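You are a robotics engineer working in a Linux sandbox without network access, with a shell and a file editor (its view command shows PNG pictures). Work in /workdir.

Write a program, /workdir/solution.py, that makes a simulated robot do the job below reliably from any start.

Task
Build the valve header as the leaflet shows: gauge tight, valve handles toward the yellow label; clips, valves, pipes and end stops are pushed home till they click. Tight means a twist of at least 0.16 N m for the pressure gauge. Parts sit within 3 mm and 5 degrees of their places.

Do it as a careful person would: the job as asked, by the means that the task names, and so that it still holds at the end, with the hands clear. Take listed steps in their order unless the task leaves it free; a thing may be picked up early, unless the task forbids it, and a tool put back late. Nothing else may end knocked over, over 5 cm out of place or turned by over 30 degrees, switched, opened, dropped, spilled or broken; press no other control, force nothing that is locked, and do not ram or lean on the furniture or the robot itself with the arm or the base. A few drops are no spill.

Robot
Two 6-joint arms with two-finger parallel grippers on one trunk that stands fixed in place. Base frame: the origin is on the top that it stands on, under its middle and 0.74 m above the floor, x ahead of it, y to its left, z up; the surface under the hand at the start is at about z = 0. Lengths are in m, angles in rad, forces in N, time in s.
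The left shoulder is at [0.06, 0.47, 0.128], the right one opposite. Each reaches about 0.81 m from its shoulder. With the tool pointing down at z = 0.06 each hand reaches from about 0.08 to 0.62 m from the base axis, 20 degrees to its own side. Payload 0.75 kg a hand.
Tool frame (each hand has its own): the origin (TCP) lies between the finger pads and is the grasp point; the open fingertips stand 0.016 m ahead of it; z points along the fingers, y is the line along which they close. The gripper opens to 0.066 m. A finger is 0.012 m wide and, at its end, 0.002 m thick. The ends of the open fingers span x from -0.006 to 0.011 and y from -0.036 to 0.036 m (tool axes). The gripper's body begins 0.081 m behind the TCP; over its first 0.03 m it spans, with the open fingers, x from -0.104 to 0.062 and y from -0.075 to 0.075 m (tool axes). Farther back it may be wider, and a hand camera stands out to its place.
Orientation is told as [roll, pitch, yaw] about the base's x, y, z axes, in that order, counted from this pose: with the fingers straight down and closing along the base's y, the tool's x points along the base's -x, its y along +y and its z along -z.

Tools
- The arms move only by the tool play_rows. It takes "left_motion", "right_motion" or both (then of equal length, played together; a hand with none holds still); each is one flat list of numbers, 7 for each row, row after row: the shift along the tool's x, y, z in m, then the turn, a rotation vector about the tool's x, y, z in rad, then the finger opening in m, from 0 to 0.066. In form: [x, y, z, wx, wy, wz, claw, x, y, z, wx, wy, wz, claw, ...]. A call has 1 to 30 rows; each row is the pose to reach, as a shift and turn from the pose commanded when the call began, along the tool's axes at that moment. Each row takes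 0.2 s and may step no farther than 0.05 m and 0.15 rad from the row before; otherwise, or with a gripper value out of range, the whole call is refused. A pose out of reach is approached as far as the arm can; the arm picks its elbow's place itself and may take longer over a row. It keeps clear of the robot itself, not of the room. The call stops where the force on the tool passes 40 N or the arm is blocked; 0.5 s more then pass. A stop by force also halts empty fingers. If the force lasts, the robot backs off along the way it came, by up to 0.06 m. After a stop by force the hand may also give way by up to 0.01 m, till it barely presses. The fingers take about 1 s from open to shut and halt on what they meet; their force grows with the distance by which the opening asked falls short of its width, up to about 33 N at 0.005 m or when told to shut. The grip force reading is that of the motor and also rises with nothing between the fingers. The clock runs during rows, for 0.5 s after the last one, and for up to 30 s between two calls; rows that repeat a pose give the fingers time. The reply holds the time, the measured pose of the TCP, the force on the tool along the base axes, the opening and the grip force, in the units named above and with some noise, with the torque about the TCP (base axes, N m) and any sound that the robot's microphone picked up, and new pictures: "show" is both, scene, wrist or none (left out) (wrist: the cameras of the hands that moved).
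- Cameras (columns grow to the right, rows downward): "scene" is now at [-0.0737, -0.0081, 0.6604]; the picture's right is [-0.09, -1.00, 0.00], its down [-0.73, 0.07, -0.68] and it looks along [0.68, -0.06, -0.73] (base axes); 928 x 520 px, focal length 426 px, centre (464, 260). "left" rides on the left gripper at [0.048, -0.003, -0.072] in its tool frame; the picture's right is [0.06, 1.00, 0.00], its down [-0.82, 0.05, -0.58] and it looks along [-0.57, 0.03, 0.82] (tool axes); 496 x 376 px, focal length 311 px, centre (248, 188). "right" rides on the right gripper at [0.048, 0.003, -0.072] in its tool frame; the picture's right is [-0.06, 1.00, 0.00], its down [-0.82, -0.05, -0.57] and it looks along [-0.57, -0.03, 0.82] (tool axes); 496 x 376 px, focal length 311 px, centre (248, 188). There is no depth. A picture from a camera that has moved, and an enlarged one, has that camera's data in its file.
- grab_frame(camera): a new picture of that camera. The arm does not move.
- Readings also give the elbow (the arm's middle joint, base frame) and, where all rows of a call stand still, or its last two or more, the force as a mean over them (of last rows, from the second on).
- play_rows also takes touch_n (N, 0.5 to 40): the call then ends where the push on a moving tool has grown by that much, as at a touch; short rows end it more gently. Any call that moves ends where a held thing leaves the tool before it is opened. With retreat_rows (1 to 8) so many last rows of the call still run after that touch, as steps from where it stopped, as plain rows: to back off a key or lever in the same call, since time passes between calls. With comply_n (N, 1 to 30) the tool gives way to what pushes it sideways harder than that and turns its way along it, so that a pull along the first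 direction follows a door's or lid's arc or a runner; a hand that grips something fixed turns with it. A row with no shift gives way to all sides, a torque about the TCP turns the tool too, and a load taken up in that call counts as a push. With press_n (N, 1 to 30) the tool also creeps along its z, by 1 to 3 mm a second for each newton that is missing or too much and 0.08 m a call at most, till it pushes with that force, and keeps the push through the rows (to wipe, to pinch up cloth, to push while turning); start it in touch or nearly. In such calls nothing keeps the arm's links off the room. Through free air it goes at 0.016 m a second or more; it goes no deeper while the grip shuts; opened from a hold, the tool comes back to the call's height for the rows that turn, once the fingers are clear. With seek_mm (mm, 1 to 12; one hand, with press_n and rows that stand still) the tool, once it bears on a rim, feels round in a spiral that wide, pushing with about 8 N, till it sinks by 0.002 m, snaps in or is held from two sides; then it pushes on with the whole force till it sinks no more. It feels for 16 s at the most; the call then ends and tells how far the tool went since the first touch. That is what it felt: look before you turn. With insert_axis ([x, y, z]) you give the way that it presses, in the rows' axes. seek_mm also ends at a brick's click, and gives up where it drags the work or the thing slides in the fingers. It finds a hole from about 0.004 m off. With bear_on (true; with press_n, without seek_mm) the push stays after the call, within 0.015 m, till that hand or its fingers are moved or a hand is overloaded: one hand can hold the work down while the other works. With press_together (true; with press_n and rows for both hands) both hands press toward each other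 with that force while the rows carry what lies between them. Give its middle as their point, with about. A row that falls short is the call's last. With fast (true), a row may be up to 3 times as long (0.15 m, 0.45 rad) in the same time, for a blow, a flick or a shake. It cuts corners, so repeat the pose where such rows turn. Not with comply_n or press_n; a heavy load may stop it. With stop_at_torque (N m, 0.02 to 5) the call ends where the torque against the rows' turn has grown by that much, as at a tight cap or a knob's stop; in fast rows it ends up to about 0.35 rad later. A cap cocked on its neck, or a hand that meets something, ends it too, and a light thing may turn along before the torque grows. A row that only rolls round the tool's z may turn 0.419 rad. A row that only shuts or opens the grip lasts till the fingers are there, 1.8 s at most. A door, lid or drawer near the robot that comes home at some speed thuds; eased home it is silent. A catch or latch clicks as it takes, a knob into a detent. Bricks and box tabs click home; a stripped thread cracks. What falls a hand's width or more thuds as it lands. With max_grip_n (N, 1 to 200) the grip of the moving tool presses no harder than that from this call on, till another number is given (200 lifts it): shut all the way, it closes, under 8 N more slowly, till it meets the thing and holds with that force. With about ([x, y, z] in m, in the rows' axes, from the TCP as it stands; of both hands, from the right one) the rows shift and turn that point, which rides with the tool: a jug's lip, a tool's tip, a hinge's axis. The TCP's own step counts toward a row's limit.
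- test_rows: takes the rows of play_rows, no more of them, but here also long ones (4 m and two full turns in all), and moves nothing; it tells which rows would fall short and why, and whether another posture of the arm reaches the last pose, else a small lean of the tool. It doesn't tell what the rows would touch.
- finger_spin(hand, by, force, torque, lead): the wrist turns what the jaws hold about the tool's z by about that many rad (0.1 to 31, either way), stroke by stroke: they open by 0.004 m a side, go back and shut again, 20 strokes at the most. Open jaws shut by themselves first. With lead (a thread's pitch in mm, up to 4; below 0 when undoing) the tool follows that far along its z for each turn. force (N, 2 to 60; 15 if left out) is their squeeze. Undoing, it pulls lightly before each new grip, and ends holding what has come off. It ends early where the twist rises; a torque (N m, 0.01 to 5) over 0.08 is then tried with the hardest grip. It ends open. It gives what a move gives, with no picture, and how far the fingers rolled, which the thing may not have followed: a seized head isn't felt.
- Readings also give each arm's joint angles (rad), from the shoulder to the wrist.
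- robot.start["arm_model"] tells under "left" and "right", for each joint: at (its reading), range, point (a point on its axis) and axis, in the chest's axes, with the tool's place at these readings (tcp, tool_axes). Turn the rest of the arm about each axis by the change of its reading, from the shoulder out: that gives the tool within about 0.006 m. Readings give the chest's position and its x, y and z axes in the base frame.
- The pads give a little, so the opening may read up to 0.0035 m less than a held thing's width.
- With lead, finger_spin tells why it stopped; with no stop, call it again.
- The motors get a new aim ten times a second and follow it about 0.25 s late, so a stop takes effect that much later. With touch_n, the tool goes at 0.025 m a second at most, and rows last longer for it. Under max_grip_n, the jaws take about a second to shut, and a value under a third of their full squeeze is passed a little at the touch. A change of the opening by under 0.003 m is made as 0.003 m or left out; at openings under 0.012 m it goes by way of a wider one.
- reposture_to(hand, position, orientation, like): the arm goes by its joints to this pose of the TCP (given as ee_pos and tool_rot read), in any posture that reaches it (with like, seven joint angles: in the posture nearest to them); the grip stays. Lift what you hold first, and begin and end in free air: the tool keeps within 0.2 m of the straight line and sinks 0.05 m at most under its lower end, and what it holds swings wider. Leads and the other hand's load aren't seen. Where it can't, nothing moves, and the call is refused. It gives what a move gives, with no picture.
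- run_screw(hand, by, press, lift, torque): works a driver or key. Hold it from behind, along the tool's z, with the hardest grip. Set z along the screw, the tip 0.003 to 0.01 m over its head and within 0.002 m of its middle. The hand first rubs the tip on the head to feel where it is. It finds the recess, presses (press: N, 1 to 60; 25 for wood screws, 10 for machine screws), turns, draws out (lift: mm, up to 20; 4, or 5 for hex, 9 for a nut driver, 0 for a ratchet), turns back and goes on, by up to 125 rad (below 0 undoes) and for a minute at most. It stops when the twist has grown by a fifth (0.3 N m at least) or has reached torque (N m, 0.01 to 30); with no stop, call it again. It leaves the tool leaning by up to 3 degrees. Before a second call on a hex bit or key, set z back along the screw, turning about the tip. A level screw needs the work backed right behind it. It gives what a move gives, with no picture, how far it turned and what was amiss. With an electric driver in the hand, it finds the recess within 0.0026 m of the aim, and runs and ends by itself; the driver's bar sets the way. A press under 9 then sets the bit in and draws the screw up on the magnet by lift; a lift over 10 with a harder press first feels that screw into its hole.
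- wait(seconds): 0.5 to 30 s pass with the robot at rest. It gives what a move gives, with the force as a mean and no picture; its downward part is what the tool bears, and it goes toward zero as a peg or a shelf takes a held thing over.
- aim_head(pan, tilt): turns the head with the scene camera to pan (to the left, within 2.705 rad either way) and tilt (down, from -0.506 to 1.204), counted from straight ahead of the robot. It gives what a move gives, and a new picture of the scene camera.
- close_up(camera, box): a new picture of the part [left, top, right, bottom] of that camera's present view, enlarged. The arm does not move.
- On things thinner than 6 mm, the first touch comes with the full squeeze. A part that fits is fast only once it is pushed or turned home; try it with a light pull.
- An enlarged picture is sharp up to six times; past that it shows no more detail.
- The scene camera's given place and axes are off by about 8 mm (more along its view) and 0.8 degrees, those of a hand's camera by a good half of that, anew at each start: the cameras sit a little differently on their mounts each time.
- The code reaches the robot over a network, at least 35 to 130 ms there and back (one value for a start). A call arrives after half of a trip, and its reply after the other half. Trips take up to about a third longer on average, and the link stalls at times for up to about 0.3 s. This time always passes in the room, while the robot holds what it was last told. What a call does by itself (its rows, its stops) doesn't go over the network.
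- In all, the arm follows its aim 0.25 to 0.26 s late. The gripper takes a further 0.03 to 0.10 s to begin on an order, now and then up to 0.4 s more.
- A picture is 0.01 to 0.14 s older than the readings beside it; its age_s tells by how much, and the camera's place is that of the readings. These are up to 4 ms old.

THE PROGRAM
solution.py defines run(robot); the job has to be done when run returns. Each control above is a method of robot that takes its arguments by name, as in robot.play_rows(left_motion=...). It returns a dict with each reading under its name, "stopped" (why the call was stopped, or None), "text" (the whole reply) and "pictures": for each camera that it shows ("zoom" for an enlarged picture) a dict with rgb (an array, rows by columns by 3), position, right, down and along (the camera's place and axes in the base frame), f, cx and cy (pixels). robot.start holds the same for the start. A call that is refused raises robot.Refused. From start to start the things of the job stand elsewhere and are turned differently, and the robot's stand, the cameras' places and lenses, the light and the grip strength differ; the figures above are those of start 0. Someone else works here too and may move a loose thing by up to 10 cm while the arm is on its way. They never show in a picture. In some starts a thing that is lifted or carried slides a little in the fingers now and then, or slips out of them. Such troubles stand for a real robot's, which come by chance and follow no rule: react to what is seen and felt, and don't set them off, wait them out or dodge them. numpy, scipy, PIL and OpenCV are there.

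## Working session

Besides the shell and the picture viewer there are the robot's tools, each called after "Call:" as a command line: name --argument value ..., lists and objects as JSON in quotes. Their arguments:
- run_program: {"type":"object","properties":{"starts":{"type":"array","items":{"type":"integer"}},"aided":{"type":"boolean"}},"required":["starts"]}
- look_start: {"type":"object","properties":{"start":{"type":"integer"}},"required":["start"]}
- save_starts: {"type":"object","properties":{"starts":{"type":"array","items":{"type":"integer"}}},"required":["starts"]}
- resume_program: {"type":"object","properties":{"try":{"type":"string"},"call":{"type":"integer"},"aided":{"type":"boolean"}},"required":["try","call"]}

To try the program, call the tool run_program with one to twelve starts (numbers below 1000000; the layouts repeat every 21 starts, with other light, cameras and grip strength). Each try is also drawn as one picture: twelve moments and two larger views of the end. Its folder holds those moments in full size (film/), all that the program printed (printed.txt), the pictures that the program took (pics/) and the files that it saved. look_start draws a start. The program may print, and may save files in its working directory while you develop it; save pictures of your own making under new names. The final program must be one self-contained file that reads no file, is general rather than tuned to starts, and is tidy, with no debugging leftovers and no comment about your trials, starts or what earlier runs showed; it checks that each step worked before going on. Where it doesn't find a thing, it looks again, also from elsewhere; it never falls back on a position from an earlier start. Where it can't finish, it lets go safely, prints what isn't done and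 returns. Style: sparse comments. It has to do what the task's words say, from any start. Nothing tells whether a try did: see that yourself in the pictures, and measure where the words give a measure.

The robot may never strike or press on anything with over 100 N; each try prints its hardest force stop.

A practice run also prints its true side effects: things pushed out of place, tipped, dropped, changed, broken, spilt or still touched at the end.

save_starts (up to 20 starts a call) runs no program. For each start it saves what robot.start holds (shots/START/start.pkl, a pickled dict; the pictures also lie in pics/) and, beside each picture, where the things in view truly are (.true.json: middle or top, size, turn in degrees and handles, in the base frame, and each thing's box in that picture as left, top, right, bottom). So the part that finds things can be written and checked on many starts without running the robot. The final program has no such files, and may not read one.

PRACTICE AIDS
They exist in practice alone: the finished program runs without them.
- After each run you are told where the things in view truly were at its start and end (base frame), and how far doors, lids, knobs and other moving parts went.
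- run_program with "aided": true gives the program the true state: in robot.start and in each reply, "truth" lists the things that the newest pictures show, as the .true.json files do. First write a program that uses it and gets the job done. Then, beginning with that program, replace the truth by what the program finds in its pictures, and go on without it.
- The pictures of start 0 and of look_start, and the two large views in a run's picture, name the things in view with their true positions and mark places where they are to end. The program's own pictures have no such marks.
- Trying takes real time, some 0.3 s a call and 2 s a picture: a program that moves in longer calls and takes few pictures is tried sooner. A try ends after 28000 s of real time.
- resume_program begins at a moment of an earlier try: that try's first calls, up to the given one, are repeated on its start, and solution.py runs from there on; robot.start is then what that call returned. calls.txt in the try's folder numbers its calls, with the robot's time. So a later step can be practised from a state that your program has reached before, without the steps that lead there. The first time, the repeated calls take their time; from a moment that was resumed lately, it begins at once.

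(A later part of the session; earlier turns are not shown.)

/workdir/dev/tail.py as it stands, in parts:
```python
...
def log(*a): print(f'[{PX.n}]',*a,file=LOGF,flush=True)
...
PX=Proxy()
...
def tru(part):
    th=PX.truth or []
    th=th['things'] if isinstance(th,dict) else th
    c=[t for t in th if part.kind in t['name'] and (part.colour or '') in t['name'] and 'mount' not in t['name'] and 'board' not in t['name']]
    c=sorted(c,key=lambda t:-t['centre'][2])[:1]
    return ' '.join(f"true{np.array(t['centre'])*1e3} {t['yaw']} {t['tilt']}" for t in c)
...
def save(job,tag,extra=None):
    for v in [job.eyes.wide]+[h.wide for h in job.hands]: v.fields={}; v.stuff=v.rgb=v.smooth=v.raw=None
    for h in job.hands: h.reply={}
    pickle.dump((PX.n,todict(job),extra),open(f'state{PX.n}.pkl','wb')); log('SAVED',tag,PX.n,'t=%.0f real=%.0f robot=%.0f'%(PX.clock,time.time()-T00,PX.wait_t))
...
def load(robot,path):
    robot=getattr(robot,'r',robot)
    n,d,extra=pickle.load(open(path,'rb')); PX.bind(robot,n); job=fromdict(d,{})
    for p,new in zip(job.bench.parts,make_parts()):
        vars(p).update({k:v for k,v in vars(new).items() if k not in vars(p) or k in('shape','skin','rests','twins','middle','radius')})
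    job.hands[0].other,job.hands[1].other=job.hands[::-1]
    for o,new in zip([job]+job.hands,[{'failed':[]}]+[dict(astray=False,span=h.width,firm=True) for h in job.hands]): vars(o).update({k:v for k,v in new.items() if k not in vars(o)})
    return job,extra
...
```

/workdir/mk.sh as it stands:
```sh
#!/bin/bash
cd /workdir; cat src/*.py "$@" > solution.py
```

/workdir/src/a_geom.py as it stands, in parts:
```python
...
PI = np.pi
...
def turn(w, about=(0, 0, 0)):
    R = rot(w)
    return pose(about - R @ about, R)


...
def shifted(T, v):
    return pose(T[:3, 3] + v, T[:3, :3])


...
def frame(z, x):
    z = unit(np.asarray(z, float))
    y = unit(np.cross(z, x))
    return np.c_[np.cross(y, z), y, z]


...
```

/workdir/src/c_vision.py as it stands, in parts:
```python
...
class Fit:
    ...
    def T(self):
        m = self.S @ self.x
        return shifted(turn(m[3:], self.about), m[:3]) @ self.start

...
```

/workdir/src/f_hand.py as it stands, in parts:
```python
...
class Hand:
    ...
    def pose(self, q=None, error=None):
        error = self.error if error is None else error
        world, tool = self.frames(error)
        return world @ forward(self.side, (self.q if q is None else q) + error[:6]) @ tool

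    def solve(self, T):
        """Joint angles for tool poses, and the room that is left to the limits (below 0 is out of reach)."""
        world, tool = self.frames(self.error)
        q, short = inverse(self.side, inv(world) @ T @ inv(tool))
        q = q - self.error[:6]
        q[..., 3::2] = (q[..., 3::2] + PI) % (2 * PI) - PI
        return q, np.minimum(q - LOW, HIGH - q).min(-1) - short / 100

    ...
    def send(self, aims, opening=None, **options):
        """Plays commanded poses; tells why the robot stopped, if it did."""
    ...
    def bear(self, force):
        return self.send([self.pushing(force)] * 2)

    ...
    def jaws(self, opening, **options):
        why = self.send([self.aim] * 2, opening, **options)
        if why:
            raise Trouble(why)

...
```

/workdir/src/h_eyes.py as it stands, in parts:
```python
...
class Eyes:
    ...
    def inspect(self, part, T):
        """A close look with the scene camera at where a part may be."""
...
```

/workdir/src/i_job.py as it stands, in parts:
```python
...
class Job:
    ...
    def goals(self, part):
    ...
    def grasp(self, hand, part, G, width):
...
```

Call:
run_program --starts '[0,7,1,9]' --aided true

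```text
start 0: the program ran to its end; ended at 302 s after 179 calls; force stops 0; side effects: none; picture: runs/031_start0/film.png
truly, at the start (base frame, m): brass header middle [0.575, 0.041, 0.039], turned 90.0 degrees; saddle clip middle [0.558, -0.192, 0.024], turned -107.0 degrees; saddle clip middle [0.611, 0.258, 0.024], turned -19.0 degrees; pressure gauge middle [0.6, 0.36, 0.049], turned 90.0 degrees; red push-fit valve middle [0.599, -0.235, 0.024], turned 164.0 degrees; white push-fit valve middle [0.632, -0.054, 0.024], turned 69.0 degrees; blue push-fit valve middle [0.293, -0.196, 0.01], turned 173.0 degrees; red pipe length middle [0.52, 0.285, 0.057], turned 90.0 degrees; white pipe length middle [0.445, 0.285, 0.057], turned 90.0 degrees; blue pipe length middle [0.37, 0.285, 0.057], turned 90.0 degrees; red end stop middle [0.478, -0.335, 0.011], turned 102.0 degrees; white end stop middle [0.522, 0.369, 0.025], turned 15.0 degrees; blue end stop middle [0.482, -0.27, 0.025], turned -21.0 degrees; leaflet middle [0.168, -0.022, 0.133], turned 92.0 degrees; header mount middle [0.425, 0.05, 0.042], turned 90.0 degrees; valve header board middle [0.485, 0.05, 0.016], turned 90.0 degrees
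truly, at the end (base frame, m): brass header middle [0.425, 0.042, 0.066], turned 90.0 degrees; saddle clip middle [0.423, -0.075, 0.068], turned -90.0 degrees; saddle clip middle [0.425, 0.175, 0.068], turned -91.0 degrees; pressure gauge middle [0.425, 0.137, 0.111], turned 30.0 degrees; red push-fit valve middle [0.599, -0.235, 0.024], turned 164.0 degrees; white push-fit valve middle [0.633, -0.054, 0.024], turned 68.0 degrees; blue push-fit valve middle [0.293, -0.196, 0.01], turned 173.0 degrees; red pipe length middle [0.52, 0.285, 0.057], turned 90.0 degrees; white pipe length middle [0.445, 0.285, 0.057], turned 90.0 degrees; blue pipe length middle [0.37, 0.285, 0.057], turned 90.0 degrees; red end stop middle [0.478, -0.335, 0.011], turned 102.0 degrees; white end stop middle [0.522, 0.369, 0.025], turned 15.0 degrees; blue end stop middle [0.482, -0.27, 0.025], turned -22.0 degrees; scrap tray middle [0.3, 0.495, 0.013], turned 90.0 degrees

start 7: the program ran to its end; ended at 305 s after 187 calls; force stops 0; side effects: manifold clip0 is still touched; picture: runs/031_start7/film.png
truly, at the start (base frame, m): brass header middle [0.575, 0.041, 0.039], turned 90.0 degrees; saddle clip middle [0.631, 0.023, 0.024], turned -148.0 degrees; saddle clip middle [0.542, 0.342, 0.024], turned -68.0 degrees; pressure gauge middle [0.6, 0.36, 0.049], turned 90.0 degrees; red push-fit valve middle [0.522, -0.081, 0.024], turned 134.0 degrees; white push-fit valve middle [0.462, -0.255, 0.024], turned -157.0 degrees; blue push-fit valve middle [0.329, -0.136, 0.024], turned -170.0 degrees; red pipe length middle [0.52, 0.285, 0.057], turned 90.0 degrees; white pipe length middle [0.445, 0.285, 0.057], turned 90.0 degrees; blue pipe length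 middle [0.37, 0.285, 0.057], turned 90.0 degrees; red end stop middle [0.368, -0.379, 0.012], turned 167.0 degrees; white end stop middle [0.47, 0.389, 0.025], turned -104.0 degrees; blue end stop middle [0.344, -0.357, 0.011], turned -168.0 degrees; leaflet middle [0.19, 0.029, 0.133], turned 89.0 degrees; header mount middle [0.425, 0.05, 0.042], turned 90.0 degrees; valve header board middle [0.485, 0.05, 0.016], turned 90.0 degrees
truly, at the end (base frame, m): brass header middle [0.424, 0.041, 0.066], turned 90.0 degrees; saddle clip middle [0.42, -0.09, 0.078], turned 89.0 degrees; saddle clip middle [0.425, 0.175, 0.068], turned -90.0 degrees; pressure gauge middle [0.6, 0.36, 0.049], turned 90.0 degrees; red push-fit valve middle [0.522, -0.08, 0.024], turned 134.0 degrees; white push-fit valve middle [0.462, -0.255, 0.024], turned -157.0 degrees; blue push-fit valve middle [0.329, -0.136, 0.024], turned -170.0 degrees; red pipe length middle [0.52, 0.285, 0.057], turned 90.0 degrees; white pipe length middle [0.445, 0.285, 0.057], turned 90.0 degrees; red end stop middle [0.368, -0.379, 0.012], turned 167.0 degrees; blue end stop middle [0.344, -0.357, 0.011], turned -168.0 degrees; header mount middle [0.424, 0.05, 0.042], turned 90.0 degrees; valve header board middle [0.485, 0.05, 0.016], turned 90.0 degrees; leaflet middle [0.19, 0.029, 0.133], turned 89.0 degrees

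start 1: the program ran to its end; ended at 159 s after 104 calls; force stops 0; side effects: none; picture: runs/031_start1/film.png
truly, at the start (base frame, m): brass header middle [0.598, -0.046, 0.037], turned -62.0 degrees; saddle clip middle [0.577, -0.353, 0.024], turned -30.0 degrees; saddle clip middle [0.592, 0.163, 0.024], turned -121.0 degrees; pressure gauge middle [0.608, 0.233, 0.025], turned -43.0 degrees; red push-fit valve middle [0.545, -0.236, 0.024], turned -165.0 degrees; white push-fit valve middle [0.508, -0.343, 0.024], turned 70.0 degrees; blue push-fit valve middle [0.312, -0.276, 0.021], turned -145.0 degrees; red pipe length middle [0.52, 0.185, 0.057], turned 90.0 degrees; white pipe length middle [0.445, 0.185, 0.057], turned 90.0 degrees; blue pipe length middle [0.37, 0.185, 0.057], turned 90.0 degrees; red end stop middle [0.458, -0.373, 0.025], turned -87.0 degrees; white end stop middle [0.485, 0.283, 0.025], turned 134.0 degrees; blue end stop middle [0.435, -0.433, 0.011], turned 125.0 degrees; header mount middle [0.425, -0.05, 0.042], turned 90.0 degrees; leaflet middle [0.199, -0.009, 0.133], turned 92.0 degrees; valve header board middle [0.485, -0.05, 0.016], turned 90.0 degrees
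truly, at the end (base frame, m): brass header middle [0.425, -0.058, 0.066], turned 90.0 degrees; saddle clip middle [0.577, -0.353, 0.024], turned -30.0 degrees; saddle clip middle [0.592, 0.163, 0.024], turned -121.0 degrees; pressure gauge middle [0.608, 0.233, 0.025], turned -43.0 degrees; red push-fit valve middle [0.545, -0.236, 0.024], turned -165.0 degrees; white push-fit valve middle [0.508, -0.343, 0.024], turned 70.0 degrees; blue push-fit valve middle [0.312, -0.276, 0.021], turned -145.0 degrees; red pipe length middle [0.52, 0.185, 0.057], turned 90.0 degrees; white pipe length middle [0.445, 0.185, 0.057], turned 90.0 degrees; blue pipe length middle [0.37, 0.185, 0.057], turned 90.0 degrees; red end stop middle [0.458, -0.373, 0.025], turned -87.0 degrees; white end stop middle [0.485, 0.283, 0.025], turned 134.0 degrees; blue end stop middle [0.435, -0.433, 0.011], turned 125.0 degrees; scrap tray middle [0.3, 0.395, 0.013], turned 90.0 degrees

start 9: the program ran to its end; ended at 349 s after 204 calls; force stops 0; side effects: none; picture: runs/031_start9/film.png
truly, at the start (base frame, m): brass header middle [0.575, 0.041, 0.039], turned 90.0 degrees; saddle clip middle [0.629, -0.025, 0.024], turned 75.0 degrees; saddle clip middle [0.52, 0.179, 0.024], turned -150.0 degrees; pressure gauge middle [0.57, 0.3, 0.025], turned 107.0 degrees; red push-fit valve middle [0.621, -0.248, 0.024], turned -136.0 degrees; white push-fit valve middle [0.466, -0.235, 0.024], turned -63.0 degrees; blue push-fit valve middle [0.364, -0.211, 0.024], turned 75.0 degrees; red pipe length middle [0.52, 0.285, 0.057], turned 90.0 degrees; white pipe length middle [0.445, 0.285, 0.057], turned 90.0 degrees; blue pipe length middle [0.37, 0.285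, 0.057], turned 90.0 degrees; red end stop middle [0.677, -0.085, 0.011], turned 165.0 degrees; white end stop middle [0.497, 0.422, 0.011], turned -18.0 degrees; blue end stop middle [0.487, -0.314, 0.011], turned -172.0 degrees; leaflet middle [0.175, 0.009, 0.133], turned 89.0 degrees; header mount middle [0.425, 0.05, 0.042], turned 90.0 degrees; valve header board middle [0.485, 0.05, 0.016], turned 90.0 degrees
truly, at the end (base frame, m): brass header middle [0.424, 0.039, 0.066], turned 90.0 degrees; saddle clip middle [0.424, -0.076, 0.068], turned 90.0 degrees; saddle clip middle [0.424, 0.174, 0.068], turned -90.0 degrees; pressure gauge middle [0.424, 0.134, 0.111], turned 121.0 degrees; red push-fit valve middle [0.621, -0.248, 0.024], turned -136.0 degrees; white push-fit valve middle [0.466, -0.236, 0.024], turned -63.0 degrees; blue push-fit valve middle [0.364, -0.211, 0.024], turned 75.0 degrees; red pipe length middle [0.52, 0.285, 0.057], turned 90.0 degrees; white pipe length middle [0.445, 0.285, 0.057], turned 90.0 degrees; blue pipe length middle [0.37, 0.285, 0.057], turned 90.0 degrees; red end stop middle [0.677, -0.085, 0.011], turned 165.0 degrees; white end stop middle [0.497, 0.422, 0.011], turned -18.0 degrees; blue end stop middle [0.487, -0.314, 0.011], turned -172.0 degrees; scrap tray middle [0.3, 0.495, 0.013], turned 90.0 degrees
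```

```bash
cd /workdir; dev/S 031
```

```text
== 031_start0
[30] SAVED prepared 30 t=56 real=57 robot=36
[30] plan header left w 15.8 firm True cost 4.0 z [ 6.7 -1.9 -7.1] at [565.1  38.9  30.2] 0s
[42]  put True [416.7  43.5  57.5] z [ 6.7 -1.7 -7.2] 0s
[60] SAVED header 60 t=104 real=109 robot=83
[60] plan first clip left w 45 firm True cost 0.1 z [ 1.9 -0.6 -9.8] at [603.1 249.3  26.2] 0s
[71]  put True [417.9 168.8  58.5] z [-0.  -2.1 -9.8] 0s
[80]     seek [-1.1  2.  -7.2][-0.8 -0.5 -0.4] F [ 0.2 -0.2  2. ] 11s
[90] SAVED first clip 90 t=156 real=177 robot=149
[90] plan second clip right w 20 firm False cost 7.6 z [ 1.9 -0.6 -9.8] at [ 546.2 -199.8   26.1] 1s
[101]  put False [ 540. -400.    0.] z [ 1.3 -1.6 -9.8] 1s
[109] plan second clip right w 45 firm True cost 0.0 z [  0.   0. -10.] at [ 541.4 -399.7   13.7] 0s
[119]  put True [415.5 -81.8  58.5] z [ -0.2   0.3 -10. ] 0s
[128]     seek [-2.4 -3.7 -5.7][ 1.8 -2.6 -0.1] F [-4.  -4.1 -0.3] 11s
[140] SAVED second clip 140 t=236 real=274 robot=240
[140] plan gauge left w 50.0 firm True cost 0.0 z [  0.4  -0.1 -10. ] at [592.1 351.2  52.4] 0s
[143] PRINT gauge: the gauge does not lie as thought
[149] plan gauge left w 22.5 firm True cost 0.0 z [  0.4  -0.1 -10. ] at [592.3 351.3  52.4] 0s
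[159]  put True [417.5 129.8  71.5] z [ -0.   -0.3 -10. ] 0s
[179] SAVED gauge 179 t=301 real=350 robot=298
[179] END t=301 real=350 robot=298
== 031_start1
[30] SAVED prepared 30 t=55 real=59 robot=36
[30] plan header right w 15.8 firm True cost 10.2 z [ 3.6  6.1 -7. ] at [588.6 -59.7  29.3] 1s
[42]  put False [ 341.5 -482.6   16. ] z [ 4.   5.7 -7.2] 1s
[50] plan header right w 25.4 firm True cost 0.2 z [ 2.2 -3.2 -9.2] at [ 345.2 -478.3   23.7] 0s
[62]  put True [415.7 -57.2  57.5] z [ 0.1  3.8 -9.2] 0s
[80] SAVED header 80 t=140 real=158 robot=126
[80] PRINT first clip: no grip brings the first clip to its place
[83] PRINT first clip: no grip brings the first clip to its place
[86] PRINT first clip: no grip brings the first clip to its place
[89] PRINT first clip: no grip brings the first clip to its place
[92] PRINT first clip: no grip brings the first clip to its place
[95] PRINT first clip: no grip brings the first clip to its place
[98] PRINT first clip: no grip brings the first clip to its place
[101] PRINT first clip: no grip brings the first clip to its place
[104] PRINT first clip: no grip brings the first clip to its place
[104] DONE
[104] END t=140 real=195 robot=147
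== 031_start7
[30] SAVED prepared 30 t=54 real=58 robot=37
[30] plan header left w 15.8 firm True cost 4.3 z [ 6.  -3.5 -7.2] at [572.   53.2  30.7] 0s
[42]  put True [424.5  57.6  57.5] z [ 5.7 -3.5 -7.4] 0s
[63] SAVED header 63 t=100 real=107 robot=82
[63] plan first clip left w 20 firm False cost 7.5 z [ -0.   0. -10.] at [543.1 349.1  26. ] 1s
[74]  put False [540. 460.   0.] z [-1.1 -0.2 -9.9] 1s
[82] plan first clip left w 45 firm True cost 0.0 z [  0.1  -0.  -10. ] at [541.1 460.   14.3] 0s
[92]  put True [425.8 182.9  58.5] z [ -0.3  -0.3 -10. ] 0s
[104]     seek [ -2.3   2.7 -10.6][-0.3 -0.6  0.2] F [-1.6  0.6  1.7] 7s
[114] SAVED first clip 114 t=171 real=189 robot=157
[114] plan second clip left w 20 firm False cost 14.2 z [ 4.4 -7.1 -5.6] at [628.1  28.8  26. ] 1s
[125]  put False [550.4 466.   22.5] z [ 4.3  2.6 -8.6] 1s
[133] plan second clip left w 20 firm False cost 9.3 z [ 4.8  2.7 -8.3] at [540.3 459.5  23. ] 1s
[143]  put False [540. 460.   0.] z [ 4.1 -7.3 -5.5] 1s
[151] plan second clip left w 45 firm True cost 3.1 z [ 4.9  2.7 -8.3] at [541.2 460.1  12.8] 0s
[161]  put True [423.3 -67.7  58.5] z [-0.1 -5.5 -8.4] 0s
[173]     seek [-0.7  0.1 -2.5][-1.7 -1.6  0.9] F [10.8 -6.2 12.2] 18s
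[187]     seek [ 5.9 -5.9 -6.1][ 0.2 -0.4  0.3] F [-7.7  8.8  8.5] 17s
[187] PRINT second clip: out of reach
[187] PRINT second clip: out of reach
[187] PRINT second clip: out of reach
[187] PRINT second clip: out of reach
[187] PRINT second clip: out of reach
[187] PRINT second clip: out of reach
[187] PRINT second clip: out of reach
[187] PRINT second clip: out of reach
[187] PRINT second clip: out of reach
[187] DONE
[187] END t=305 real=376 robot=336
== 031_start9
[30] SAVED prepared 30 t=53 real=55 robot=35
[30] plan header left w 15.8 firm True cost 4.3 z [ 6.1 -3.5 -7.1] at [580.   42.7  30.7] 0s
[42]  put True [431.2  45.8  57.5] z [ 5.9 -3.3 -7.3] 0s
[57] SAVED header 57 t=97 real=101 robot=78
[57] plan first clip left w 45 firm True cost 0.0 z [ -0.    0.1 -10. ] at [524.1 174.6  26.2] 0s
[67]  put True [430.2 171.1  58.5] z [  0.    0.3 -10. ] 0s
[79]     seek [-0.4 -0.1 -0.3][ 0.3 -0.3 -0.1] F [-7.8  8.9  6.3] 17s
[102] SAVED first clip 102 t=165 real=192 robot=164
[102] plan second clip right w 45 firm True cost 8.8 z [ 2.3  7.9 -5.6] at [635.2 -29.7  26.3] 1s
[113]  put True [432.2 -79.5  58.5] z [-0.1  8.3 -5.5] 0s
[128]     seek [-0.6 -2.1 -6.1][ 2.2 -1.1  0.1] F [-1.4 -2.1  1.8] 14s
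[140] SAVED second clip 140 t=225 real=279 robot=248
[140] plan gauge left w 50.0 firm True cost 7.5 z [ -0.2  -0.1 -10. ] at [575.1 295.7  26.6] 1s
[151]  put False [560.  442.   12.2] z [  0.1   0.2 -10. ] 1s
[159] plan gauge left w 50.0 firm True cost 2.7 z [ 0.  -5.6 -8.3] at [560.5 480.2  11. ] 0s
[170]  put True [430.5 132.1  71.5] z [ 7.6  4.4 -4.8] 0s
[186]     seek [-8.5 -3.5 -2.4][-1.3 -1.8 -1. ] F [  6.6 -10.5   9.4] 11s
[197]     seek [-1.9 -3.4 -8.8][-1.  -0.5  1.5] F [-1.1  1.1 -0.1] 11s
[204] SAVED gauge 204 t=348 real=430 robot=376
[204] END t=348 real=430 robot=376
```

```bash
cd /workdir; f(){ awk -v a=$2 -v b=$3 -F'[][]' '$2>=a && $2<=b' runs/$1/log.txt | grep -v fits | cut -c1-185; }; f 031_start0 73 86; echo; f 031_start0 122 134; echo;  f 031_start9 70 98; echo; f 031_start7 164 187 | head -40
```

```text
[73]   grip 0.38 w44.8 [-0.2  0.   0.1][-1.3 -0.6 -0.8] true[425. 175.  91.] -90.0 3
[74]   locate left 0.32 n349 [-0.6  0.8 -0.3][0.2 0.1 0.2]
[75]     slide [0.2 0.5 1.2][-0.1 -0.1 -0.1] F [-2.8  1.4 -0.3] load 0.0
[77]   held 0.40 off [0.3 0.1 0.9] tilt [0.5 0.5] yaw -1.1 dgrip [-0.2 -0.   0.2][-0.  -0.2 -0.1] true[425. 175.  83.] -92.0 3
[78]     slide [0.6 0.2 1.5][-0.2 -0.  -0. ] F [ 4.6 -1.8 -0.7] load 0.0
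[79]     slide [-0.2 -1.2  9.3][-0.5 -0.5  0. ] F [-5.2  3.9  6. ] load 0.0
[80]    ! play_rows stopped in row 2 (left hand): it sank and bears again, or is held from two sides; the commanded pose is now th ['the left tool went since the first touch: [-0.0013, 
[80]     seek [-1.1  2.  -7.2][-0.8 -0.5 -0.4] F [ 0.2 -0.2  2. ] 11s
[81]     slide [ 0.4 -0.1  1.7][-0.2 -0.2  0.2] F [0.9 0.7 3.5] load 0.0
[82]     bear 7.0 [ 0.   0.  -0.4][ 0.1 -0.  -0. ] F [ 1.7 -0.8 13.7] 
[83]    ! play_rows  ['heard: snap']
[83]     bear 13.413793103448278 [-0.2  0.3 -1.3][-0.1 -0.1  0.1] F [ 5.  -4.7 24.8] snap
[84]     bear 0 [0.  0.1 0.3][-0.  0.  0.] F [ 2.1 -0.6  2.8] snap
[85]     jaws 58.3 -> 58.8 0.1
[86]     slide [ 1.4 -0.7 -0.9][ 0.1 -0.1 -0. ] F [ 5.5 -3.3  0.2] load 0.0

[122]   locate right 0.46 n346 [ 0.5 -1.9  0.9][ 0.   0.1 -0. ]
[123]     slide [ 0.3 -0.6  1.9][ 0.2 -0.1 -0.2] F [-1.8 -2.9 -1.4] load 0.0
[125]   held 0.44 off [ 0.3 -0.6  1.8] tilt [-0.2  0.1] yaw -0.7 dgrip [0. 0. 0.][-0.1  0.1 -0. ] true[425. -74.  83.] -90.0 3
[126]     slide [ 1.1 -0.5  1.1][-0.   0.  -0.1] F [5.9 7.8 1.5] load 0.0
[127]     slide [ 0.5 -0.3  9.2][ 0.4 -0.4 -0.1] F [1.9 1.  6.2] load 0.0
[128]    ! play_rows stopped in row 2 (right hand): it sank and bears again, or is held from two sides; the commanded pose is now t ['the right tool went since the first touch: [-0.0023
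[128]     seek [-2.4 -3.7 -5.7][ 1.8 -2.6 -0.1] F [-4.  -4.1 -0.3] 11s
[129]     slide [0.3 0.1 2.8][ 0.1 -0.2 -0. ] F [-1.4 -1.7  4.2] load 0.0
[130]     bear 7.0 [ 0.1 -0.1 -0.3][-0.   0.1  0. ] F [-2.9 -1.8 13.1] 
[131]     bear 13.827586206896552 [ 0.   0.3 -0.6][-0. -0.  0.] F [ 3.3  3.4 22.4] 
[132]     bear 19.06896551724138 [ 0.2 -0.2 -0.9][-0.1  0.   0.1] F [ 2.8  2.6 27.6] 
[133]    ! play_rows  ['heard: snap']
[133]     bear 23.482758620689655 [-0.2  0.5 -1.6][ 0.1 -0.1 -0. ] F [ 3.9  3.5 35.1] snap
[134]     bear 0 [-0.3  0.1  0.5][0.  0.  0.1] F [7.6 6.9 3.5] snap

[70]   locate left 0.37 n216 [ 0.3 -0.8  0.3][-0.1 -0.  -0.1]
[71]     slide [-1.4 -0.9  0. ][0.1 0.1 0.1] F [-1.8  2.4 -1.4] load 0.0
[73]   held 0.37 off [-2.6 -0.4 -1.2] tilt [0.2 0.3] yaw 0.3 dgrip [0.1 0.1 0.1][-0.3  0.5 -0.2] true[422. 175.  81.] -90.0 4
[74]     slide [-0.5 -0.3 -0.8][0.1 0.1 0. ] F [ 1.7 -0.4  0. ] load 0.0
[76]   held 0.37 off [-1.  -0.4 -1.8] tilt [0.  0.1] yaw 0.4 dgrip [0.1 0.  0. ][-0.1  0.3 -0.1] true[424. 175.  80.] -90.0 4
[77]     slide [ 0.2 -0.8  1.5][-0.1 -0.1  0. ] F [ 4.7 -3.6 -0.7] load 0.0
[78]     slide [ 0.3 -1.1  9.3][-0.5 -0.5  0. ] F [ 4.1 -2.8 10.6] load 0.0
[79]    ! play_rows  ['the left tool went since the first touch: [-0.0006, 0.0, -0.0005]']
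[79]     seek [-0.4 -0.1 -0.3][ 0.3 -0.3 -0.1] F [-7.8  8.9  6.3] 17s
[80]     slide [ 0.6 -6.2  5.5][-1.3 -1.2 -0. ] F [-1.   2.  -1.5] load 0.0
[81]   grip 0.40 w44.7 [-0.5 -0.  -0.3][-0.  -2.4  0.3] true[425. 169.  91.] -90.0 5
[82]     slide [ 0.2 -6.3  2.6][-0.7 -0.6  0.2] F [ 0.4 -0.5 -1.3] load 0.0
[84]   held 0.39 off [-0.  -6.2  1.3] tilt [-0.9  0.3] yaw 0.2 dgrip [0. 0. 0.][-0.1  0.  -0.1] true[424. 170.  83.] -90.0 3
[85]     slide [-0.7 -2.3  0.2][-0.2  0.1 -0.2] F [-0.6  2.5 -3.6] load 0.0
[87]   held 0.39 off [-1.9 -1.5 -0.9] tilt [0.2 0.3] yaw 0.2 dgrip [-0.1  0.   0. ][-0.1 -0.3 -0.1] true[422. 174.  81.] -90.0 3
[88]     slide [ 0.6 -2.   2.1][-0.4 -0.   0.3] F [ 4.4 -3.4 -0.1] load 0.0
[90]   held 0.40 off [-0.3 -2.   1.2] tilt [-0.1  0.3] yaw 0.5 dgrip [-0.  -0.1 -0. ][ 0.1 -0.   0.1] true[424. 173.  83.] -90.0 3
[91]     slide [ 0.3 -0.8  0.6][-0.3 -0.1 -0.4] F [ 0.5 -0.8 -1.2] load 0.0
[92]     slide [ 0.7 -1.2  3.3][-0.4 -0.5  0.5] F [-2.   1.8 -0.4] load 0.0
[93]     slide [ 0.4 -0.2  2.8][-0.  -0.2  0. ] F [-2.7  2.6 -0.9] load 0.0
[94]     bear 7.0 [ 0.   0.1 -0.3][ 0.1 -0.  -0.1] F [-4.7  3.6  8.2] 
[95]    ! play_rows  ['heard: snap']
[95]     bear 17.0 [-0.3  0.3 -1.2][0.  0.3 0.2] F [-0.5  3.  21.8] snap
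[96]     bear 0 [-0.1  0.  -0.2][ 0.   0.1 -0. ] F [-8.5  8.2 -6.1] snap
[97]     jaws 58.199999999999996 -> 57.6 0.1
[98]     slide [-0.1  0.2  1.7][-0.1 -0.2  0.3] F [-1.   1.4 -1.8] load 0.0

[164]   locate left 0.38 n370 [ 0.7 -0.7  0.8][-0.1  0.1  0.1]
[165]     slide [-1.3  1.8 -1.8][ 0.3 -0.  -0.2] F [-7.5  9.2 -3.2] load 0.0
[167]   held 0.32 off [-1.   1.9 -2.4] tilt [ 0.3 -0.2] yaw -0.8 dgrip [-0. -0. -0.][ 0.3 -0.1  0.1] true[424. -74.  79.] 90.0 0
[168]     slide [-0.8  1.   2.6][0.2 0.2 0.2] F [-10.9  13.7  -2.5] load 0.0
[170]   held 0.34 off [-0.5  0.7  1.9] tilt [ 0.2 -0.3] yaw -0.4 dgrip [-0.  0.  0.][0.  0.1 0. ] true[425. -75.  84.] 90.0 0
[171]     slide [-0.2 -0.7 -2.8][-0.1  0.   0.1] F [ 11.6 -14.3   1.9] load 0.0
[172]     slide [ 0.2 -2.5  9. ][-0.9 -0.1 -0.1] F [ 1.2 -3.2  5.1] load 0.0
[173]    ! play_rows  ['the left tool went since the first touch: [-0.0006, 0.0025, -0.0027]']
[173]     seek [-0.7  0.1 -2.5][-1.7 -1.6  0.9] F [10.8 -6.2 12.2] 18s
[174]     slide [-20.4 -10.   -2.6][-0.4  0.5 -2.1] F [ 1.9 -1.7 -1.6] load 0.0
[175]   grip 0.30 w44.7 [-0.7 -0.  -1.8][ 0.7 -4.9 -0.9] true[405. -87.  84.] 89.0 8
[176]     slide [-20.5 -10.9   1.3][-0.2  0.1 -2.1] F [-9.  10.3 -1.8] load 0.0
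[178]   held 0.35 off [-18.3 -10.6   0.4] tilt [-0.3 -0.3] yaw -1.9 dgrip [ 0.2 -0.1 -0.3][-0.2  0.4  0. ] true[405. -87.  83.] 88.0 1
[179]     slide [-13.7  -8.4   0.8][-0.5 -0.1 -1.7] F [ 14.1 -16.9   5.2] load 0.0
[181]   held 0.33 off [-13.2  -8.9   0.2] tilt [-0.4  0.7] yaw -2.1 dgrip [ 0.1 -0.  -0.1][-0.1  0.3  0.1] true[411. -85.  82.] 88.0 1
[182]     slide [-13.7  -7.4   0.9][ 0.   0.  -1.1] F [ 3.6 -4.8  1.7] load 0.0
[184]   held 0.32 off [-13.3  -7.9   0.4] tilt [0.2 0.6] yaw -2.0 dgrip [-0.4 -0.1  0.5][-0.4 -0.5 -0.2] true[411. -84.  83.] 88.0 1
[185]     slide [-11.4  -8.4   4. ][-0.7  0.1 -1. ] F [ 10.  -14.4   6.3] load 0.0
[186]     slide [-9.8 -8.3 15.5][-1.5 -0.6 -1.5] F [-9.9 12.4  4.9] load 0.0
[187]    ! play_rows  ['the left tool went since the first touch: [0.0052, -0.0052, -0.006]']
[187]     seek [ 5.9 -5.9 -6.1][ 0.2 -0.4  0.3] F [-7.7  8.8  8.5] 17s
[187] PRINT second clip: out of reach
[187] PRINT second clip: out of reach
[187] PRINT second clip: out of reach
[187] PRINT second clip: out of reach
[187] PRINT second clip: out of reach
[187] PRINT second clip: out of reach
[187] PRINT second clip: out of reach
[187] PRINT second clip: out of reach
[187] PRINT second clip: out of reach
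[187] DONE
[187] END t=305 real=376 robot=336
```

```bash
cd /workdir; cat > dev/x.py <<'E'
def main(robot):
    job,_=load(robot,'/workdir/runs/031_start0/state179.pkl'); robot=PX
    g=job.bench['gauge']; h=job.hands[0]
    job.eyes.inspect(g,shifted(g.T,4.5*Z)); g.T=job.goals(g)[0]@pose(4.5*Z,frame(Z,g.T[:3,0]))
    Gs=[pose(np.array([.8,0,50])+7*Z,frame(-Z,s*Y)) for s in (1,-1)]
    G=min(Gs,key=lambda G:h.side*h.solve(g.T@G)[0][5]); log([h.solve(g.T@G)[0] for G in Gs])
    job.grasp(h,g,G,22.5); log(h.pose()[:3,3],h.q)
    for stroke in range(5):
        h.bear(2)
        for i in range(6):
            why=h.send([h.aim@turn(Z*PI/6)],stop_at_torque=.25,show='scene')
            log('q5 %.2f'%h.q[5],'z %.1f'%h.pose()[2,3],'tq',np.round(h.torque,2).tolist(),'F',h.force,tru(g))
            if why: break
        if why: break
        h.bear(0); h.jaws(66); h.send([h.aim@turn(-Z*PI)]); h.jaws(0)
    save(job,'turned')
    for i in range(6):
        h.send([h.aim@turn(Z*.02)],show='scene')
        log('q5 %.3f'%h.q[5],'z %.1f'%h.pose()[2,3],'tq',np.round(h.torque,2).tolist(),'F',h.force,tru(g))
E
./mk.sh dev/tail.py dev/x.py; python3 dev/mont.py view/a.png 3 .85 runs/031_start9/o0069_grip0.jpg runs/031_start9/o0073_heldA0.jpg runs/031_start9/o0073_heldB0.jpg runs/031_start9/o0067_grip0.jpg runs/031_start0/o0071_grip0.jpg runs/031_start0/o0067_spot.jpg; ls runs/031_start9 | grep 'o006' | tr '\n' ' '
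```

```text
o0060_spot.jpg o0062_loc0.jpg o0063_spot.jpg o0067_grip0.jpg o0069_grip0.jpg 
```

Call:
resume_program --try "031_start0" --call 179 --aided true

```text
start 0: the program ran to its end; ended at 417 s after 70 calls; force stops 0; side effects: manifold gauge is still touched; picture: runs/032_start0/film.png
truly, at the start (base frame, m): brass header middle [0.575, 0.041, 0.039], turned 90.0 degrees; saddle clip middle [0.558, -0.192, 0.024], turned -107.0 degrees; saddle clip middle [0.611, 0.258, 0.024], turned -19.0 degrees; pressure gauge middle [0.6, 0.36, 0.049], turned 90.0 degrees; red push-fit valve middle [0.599, -0.235, 0.024], turned 164.0 degrees; white push-fit valve middle [0.632, -0.054, 0.024], turned 69.0 degrees; blue push-fit valve middle [0.293, -0.196, 0.01], turned 173.0 degrees; red pipe length middle [0.52, 0.285, 0.057], turned 90.0 degrees; white pipe length middle [0.445, 0.285, 0.057], turned 90.0 degrees; blue pipe length middle [0.37, 0.285, 0.057], turned 90.0 degrees; red end stop middle [0.478, -0.335, 0.011], turned 102.0 degrees; white end stop middle [0.522, 0.369, 0.025], turned 15.0 degrees; blue end stop middle [0.482, -0.27, 0.025], turned -21.0 degrees; leaflet middle [0.168, -0.022, 0.133], turned 92.0 degrees; header mount middle [0.425, 0.05, 0.042], turned 90.0 degrees; valve header board middle [0.485, 0.05, 0.016], turned 90.0 degrees
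truly, at the end (base frame, m): brass header middle [0.424, 0.041, 0.066], turned 90.0 degrees; saddle clip middle [0.423, -0.075, 0.068], turned -90.0 degrees; saddle clip middle [0.425, 0.175, 0.068], turned -91.0 degrees; pressure gauge middle [0.425, 0.136, 0.107], turned -153.0 degrees; red push-fit valve middle [0.599, -0.235, 0.024], turned 164.0 degrees; white push-fit valve middle [0.633, -0.054, 0.024], turned 68.0 degrees; blue push-fit valve middle [0.293, -0.196, 0.01], turned 173.0 degrees; red pipe length middle [0.52, 0.285, 0.057], turned 90.0 degrees; white pipe length middle [0.445, 0.285, 0.057], turned 90.0 degrees; blue pipe length middle [0.37, 0.285, 0.057], turned 90.0 degrees; red end stop middle [0.478, -0.335, 0.011], turned 102.0 degrees; white end stop middle [0.522, 0.369, 0.025], turned 15.0 degrees; blue end stop middle [0.482, -0.27, 0.025], turned -22.0 degrees; header mount middle [0.424, 0.05, 0.042], turned 90.0 degrees; valve header board middle [0.485, 0.05, 0.016], turned 90.0 degrees; leaflet middle [0.168, -0.022, 0.133], turned 92.0 degrees
```

```bash
cd /workdir; cut -c1-200 runs/032_start0/log.txt | tail -70
```

```text
[180] [array([ 0.7,  0.5,  1.2,  0. ,  1.4, -1.9]), array([ 0.7,  0.5,  1.2, -0. ,  1.4,  1.2])]
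[182]   locate left 0.38 n248 [ 0.8  0.5 -0.9][-0.2 -0.1  0.1]
[183]   spot gauge 0.61 [-0.7  1.6  0. ][0.1 0.1 1.4]
[184]     slide [0.  0.7 1.8][ 0.   0.1 -0. ] F [-5.   4.9 -2.7] load 0.0
[185]   locate left 0.39 n226 [ 1.3  0.1 -0.7][-0.2 -0.2  0.1]
[186]   spot gauge 0.63 [-0.1 -0.2 -0. ][-0.1 -0.1  0.2]
[187]     slide [ 1.  -0.  -1.2][ 0.1  0.1 -0.1] F [ 0.1  1.5 -1.8] load 0.0
[188]     jaws 0 -> 21.0 32.8
[188] [418.4 130.1 131.8] [0.7 0.5 1.2 0.  1.4 1.3]
[189]     bear 2 [-0.   0.  -0.1][-0.  0. -0.] F [ 1.2 -1.9  7.7] 
[190] q5 0.75 z 131.9 tq [0.27, 0.05, 0.12] F [ 0.7 -1.2  6. ] true[425. 136. 111.] 1.0 0
[191] q5 0.22 z 131.7 tq [0.2, 0.03, 0.14] F [ 0.8 -1.1  6. ] true[425. 136. 110.] -29.0 0
[192] q5 -0.30 z 131.5 tq [-0.02, 0.24, 0.13] F [ 1.7 -1.9  8.9] true[425. 136. 110.] -59.0 0
[193] q5 -0.83 z 131.5 tq [0.15, 0.35, 0.13] F [ 4.  -3.8  9.2] true[425. 136. 110.] -89.0 0
[194] q5 -1.35 z 131.3 tq [0.02, 0.17, 0.15] F [ 5.6 -5.7 10.3] true[425. 136. 110.] -119.0 0
[195] q5 -1.87 z 131.3 tq [-0.26, 0.03, 0.14] F [-2.3  0.6  6.7] true[425. 136. 110.] -149.0 0
[196]     bear 0 [ 0.  -0.   0.1][-0.   0.  -0.1] F [ 7.8 -7.5  2.7] 
[197]     jaws 66 -> 65.8 0.1
[199]     jaws 0 -> 21.0 32.4
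[200]     bear 2 [-0.2  0.  -0.1][-0.1  0.1  0. ] F [-3.5  3.7  2.5] 
[201] q5 0.76 z 131.4 tq [0.1, 0.22, 0.14] F [ 1.8 -1.7  9.6] true[425. 136. 110.] -178.0 0
[202] q5 0.24 z 131.3 tq [0.13, 0.22, 0.15] F [0.4 0.2 8.3] true[425. 136. 110.] 152.0 0
[203] q5 -0.29 z 131.3 tq [0.3, 0.29, 0.16] F [ 1.7 -2.2  9.2] true[425. 136. 110.] 122.0 0
[204] q5 -0.81 z 131.0 tq [0.22, 0.36, 0.18] F [ 3.8 -2.5  9.8] true[425. 135. 110.] 92.0 0
[205] q5 -1.33 z 131.0 tq [0.35, 0.09, 0.14] F [ 2.  -1.8  6.5] true[425. 135. 109.] 62.0 0
[206] q5 -1.86 z 131.1 tq [0.43, 0.04, 0.12] F [ 2.3 -1.9  7.6] true[424. 136. 109.] 32.0 0
[207]     bear 0 [-0.   0.1  0.1][-0.1 -0.  -0.3] F [ 6.6 -5.   1.7] 
[208]     jaws 66 -> 65.8 0.0
[210]     jaws 0 -> 21.0 32.1
[211]     bear 2 [ 0.1 -0.  -0.1][-0.  0. -0.] F [ 5.5 -3.5 10.2] 
[212] q5 0.77 z 131.3 tq [-0.04, -0.09, 0.15] F [-3.3  4.3  2.5] true[425. 136. 109.] 2.0 0
[213] q5 0.25 z 131.2 tq [0.06, 0.14, 0.15] F [ 0.5 -1.1  7.3] true[425. 136. 109.] -28.0 0
[214] q5 -0.28 z 131.0 tq [0.18, 0.31, 0.18] F [ 7.2 -5.8 10.7] true[425. 136. 109.] -58.0 0
[215] q5 -0.80 z 130.9 tq [0.22, 0.32, 0.15] F [ 6.7 -5.6  9.6] true[425. 136. 109.] -88.0 0
[216] q5 -1.32 z 130.8 tq [0.07, 0.23, 0.17] F [ 2.4 -3.   7.6] true[425. 136. 109.] -118.0 0
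[217] q5 -1.84 z 130.7 tq [0.1, 0.27, 0.19] F [ 3.2 -3.1  8.9] true[425. 136. 109.] -147.0 0
[218]     bear 0 [-0.1  0.1  0.1][-0.   0.  -0.2] F [ 6.5 -5.5  3.3] 
[219]     jaws 66 -> 65.8 0.2
[221]     jaws 0 -> 21.0 33.0
[222]     bear 2 [-0.  -0.1 -0.1][ 0. -0. -0.] F [-2.4  2.6  4.9] 
[223] q5 0.79 z 131.4 tq [-0.12, -0.07, 0.14] F [-7.3  5.5  4.4] true[425. 136. 108.] -177.0 0
[224] q5 0.27 z 131.2 tq [0.08, 0.26, 0.15] F [ 1.9 -1.   9. ] true[424. 136. 108.] 153.0 0
[225] q5 -0.25 z 131.0 tq [0.2, 0.34, 0.16] F [ 0.7 -1.2  8.5] true[424. 136. 108.] 124.0 0
[226] q5 -0.78 z 130.9 tq [0.3, 0.23, 0.16] F [1.6 0.1 9.1] true[424. 136. 108.] 93.0 0
[227] q5 -1.30 z 130.8 tq [0.0, 0.01, 0.16] F [-0.1  1.   7.1] true[424. 136. 108.] 63.0 0
[228] q5 -1.83 z 130.7 tq [0.08, -0.15, 0.14] F [-2.9  4.3  3. ] true[424. 136. 108.] 33.0 0
[229]     bear 0 [-0.  -0.   0.1][-0.   0.1 -0.1] F [ 4.3 -3.3  2.4] 
[230]     jaws 66 -> 65.8 0.0
[232]     jaws 0 -> 21.0 33.1
[233]     bear 2 [-0.   0.  -0.2][-0.  0. -0.] F [ 1.9 -0.8  7.3] 
[234] q5 0.80 z 130.5 tq [-0.05, 0.01, 0.16] F [-2.4  2.7  5.3] true[424. 136. 108.] 4.0 0
[235] q5 0.27 z 130.3 tq [-0.11, -0.04, 0.13] F [-1.7  1.6  5.1] true[424. 136. 108.] -26.0 0
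[236] q5 -0.25 z 130.2 tq [0.18, 0.36, 0.12] F [ 5.1 -4.6 10.6] true[424. 136. 108.] -56.0 0
[237] q5 -0.77 z 130.2 tq [0.19, 0.32, 0.14] F [ 1.3 -1.9  8.4] true[424. 136. 107.] -86.0 0
[238] q5 -1.29 z 130.1 tq [0.22, 0.22, 0.18] F [ 0.3 -0.3  7. ] true[424. 136. 107.] -116.0 0
[239] q5 -1.82 z 130.0 tq [0.19, 0.24, 0.15] F [ 0.1 -0.5  6.1] true[424. 136. 107.] -146.0 0
[240]     bear 0 [ 0.  -0.   0.1][-0.   0.  -0.1] F [0.5 0.  0.8] 
[241]     jaws 66 -> 66.1 0.1
[243]     jaws 0 -> 21.0 33.2
[243] SAVED turned 243 t=412 real=447 robot=182
[244] q5 1.310 z 130.7 tq [0.2, 0.16, 0.18] F [ 3.9 -2.7  1.5] true[425. 136. 107.] -147.0 0
[245] q5 1.297 z 130.7 tq [-0.1, 0.09, 0.15] F [ 0.3  0.7 -0.7] true[425. 136. 107.] -148.0 0
[246] q5 1.272 z 130.7 tq [-0.16, 0.12, 0.17] F [ 0.7 -0.9 -0.3] true[425. 136. 107.] -149.0 0
[247] q5 1.253 z 130.7 tq [0.26, 0.14, 0.13] F [ 6.  -5.9  3.6] true[425. 136. 107.] -150.0 0
[248] q5 1.232 z 130.7 tq [-0.16, -0.03, 0.18] F [-6.2  4.5 -0.1] true[425. 136. 107.] -151.0 0
[249] q5 1.212 z 130.7 tq [0.23, 0.12, 0.14] F [ 3.3 -4.   1.3] true[425. 136. 107.] -153.0 0
[249] END t=417 real=459 robot=194
```

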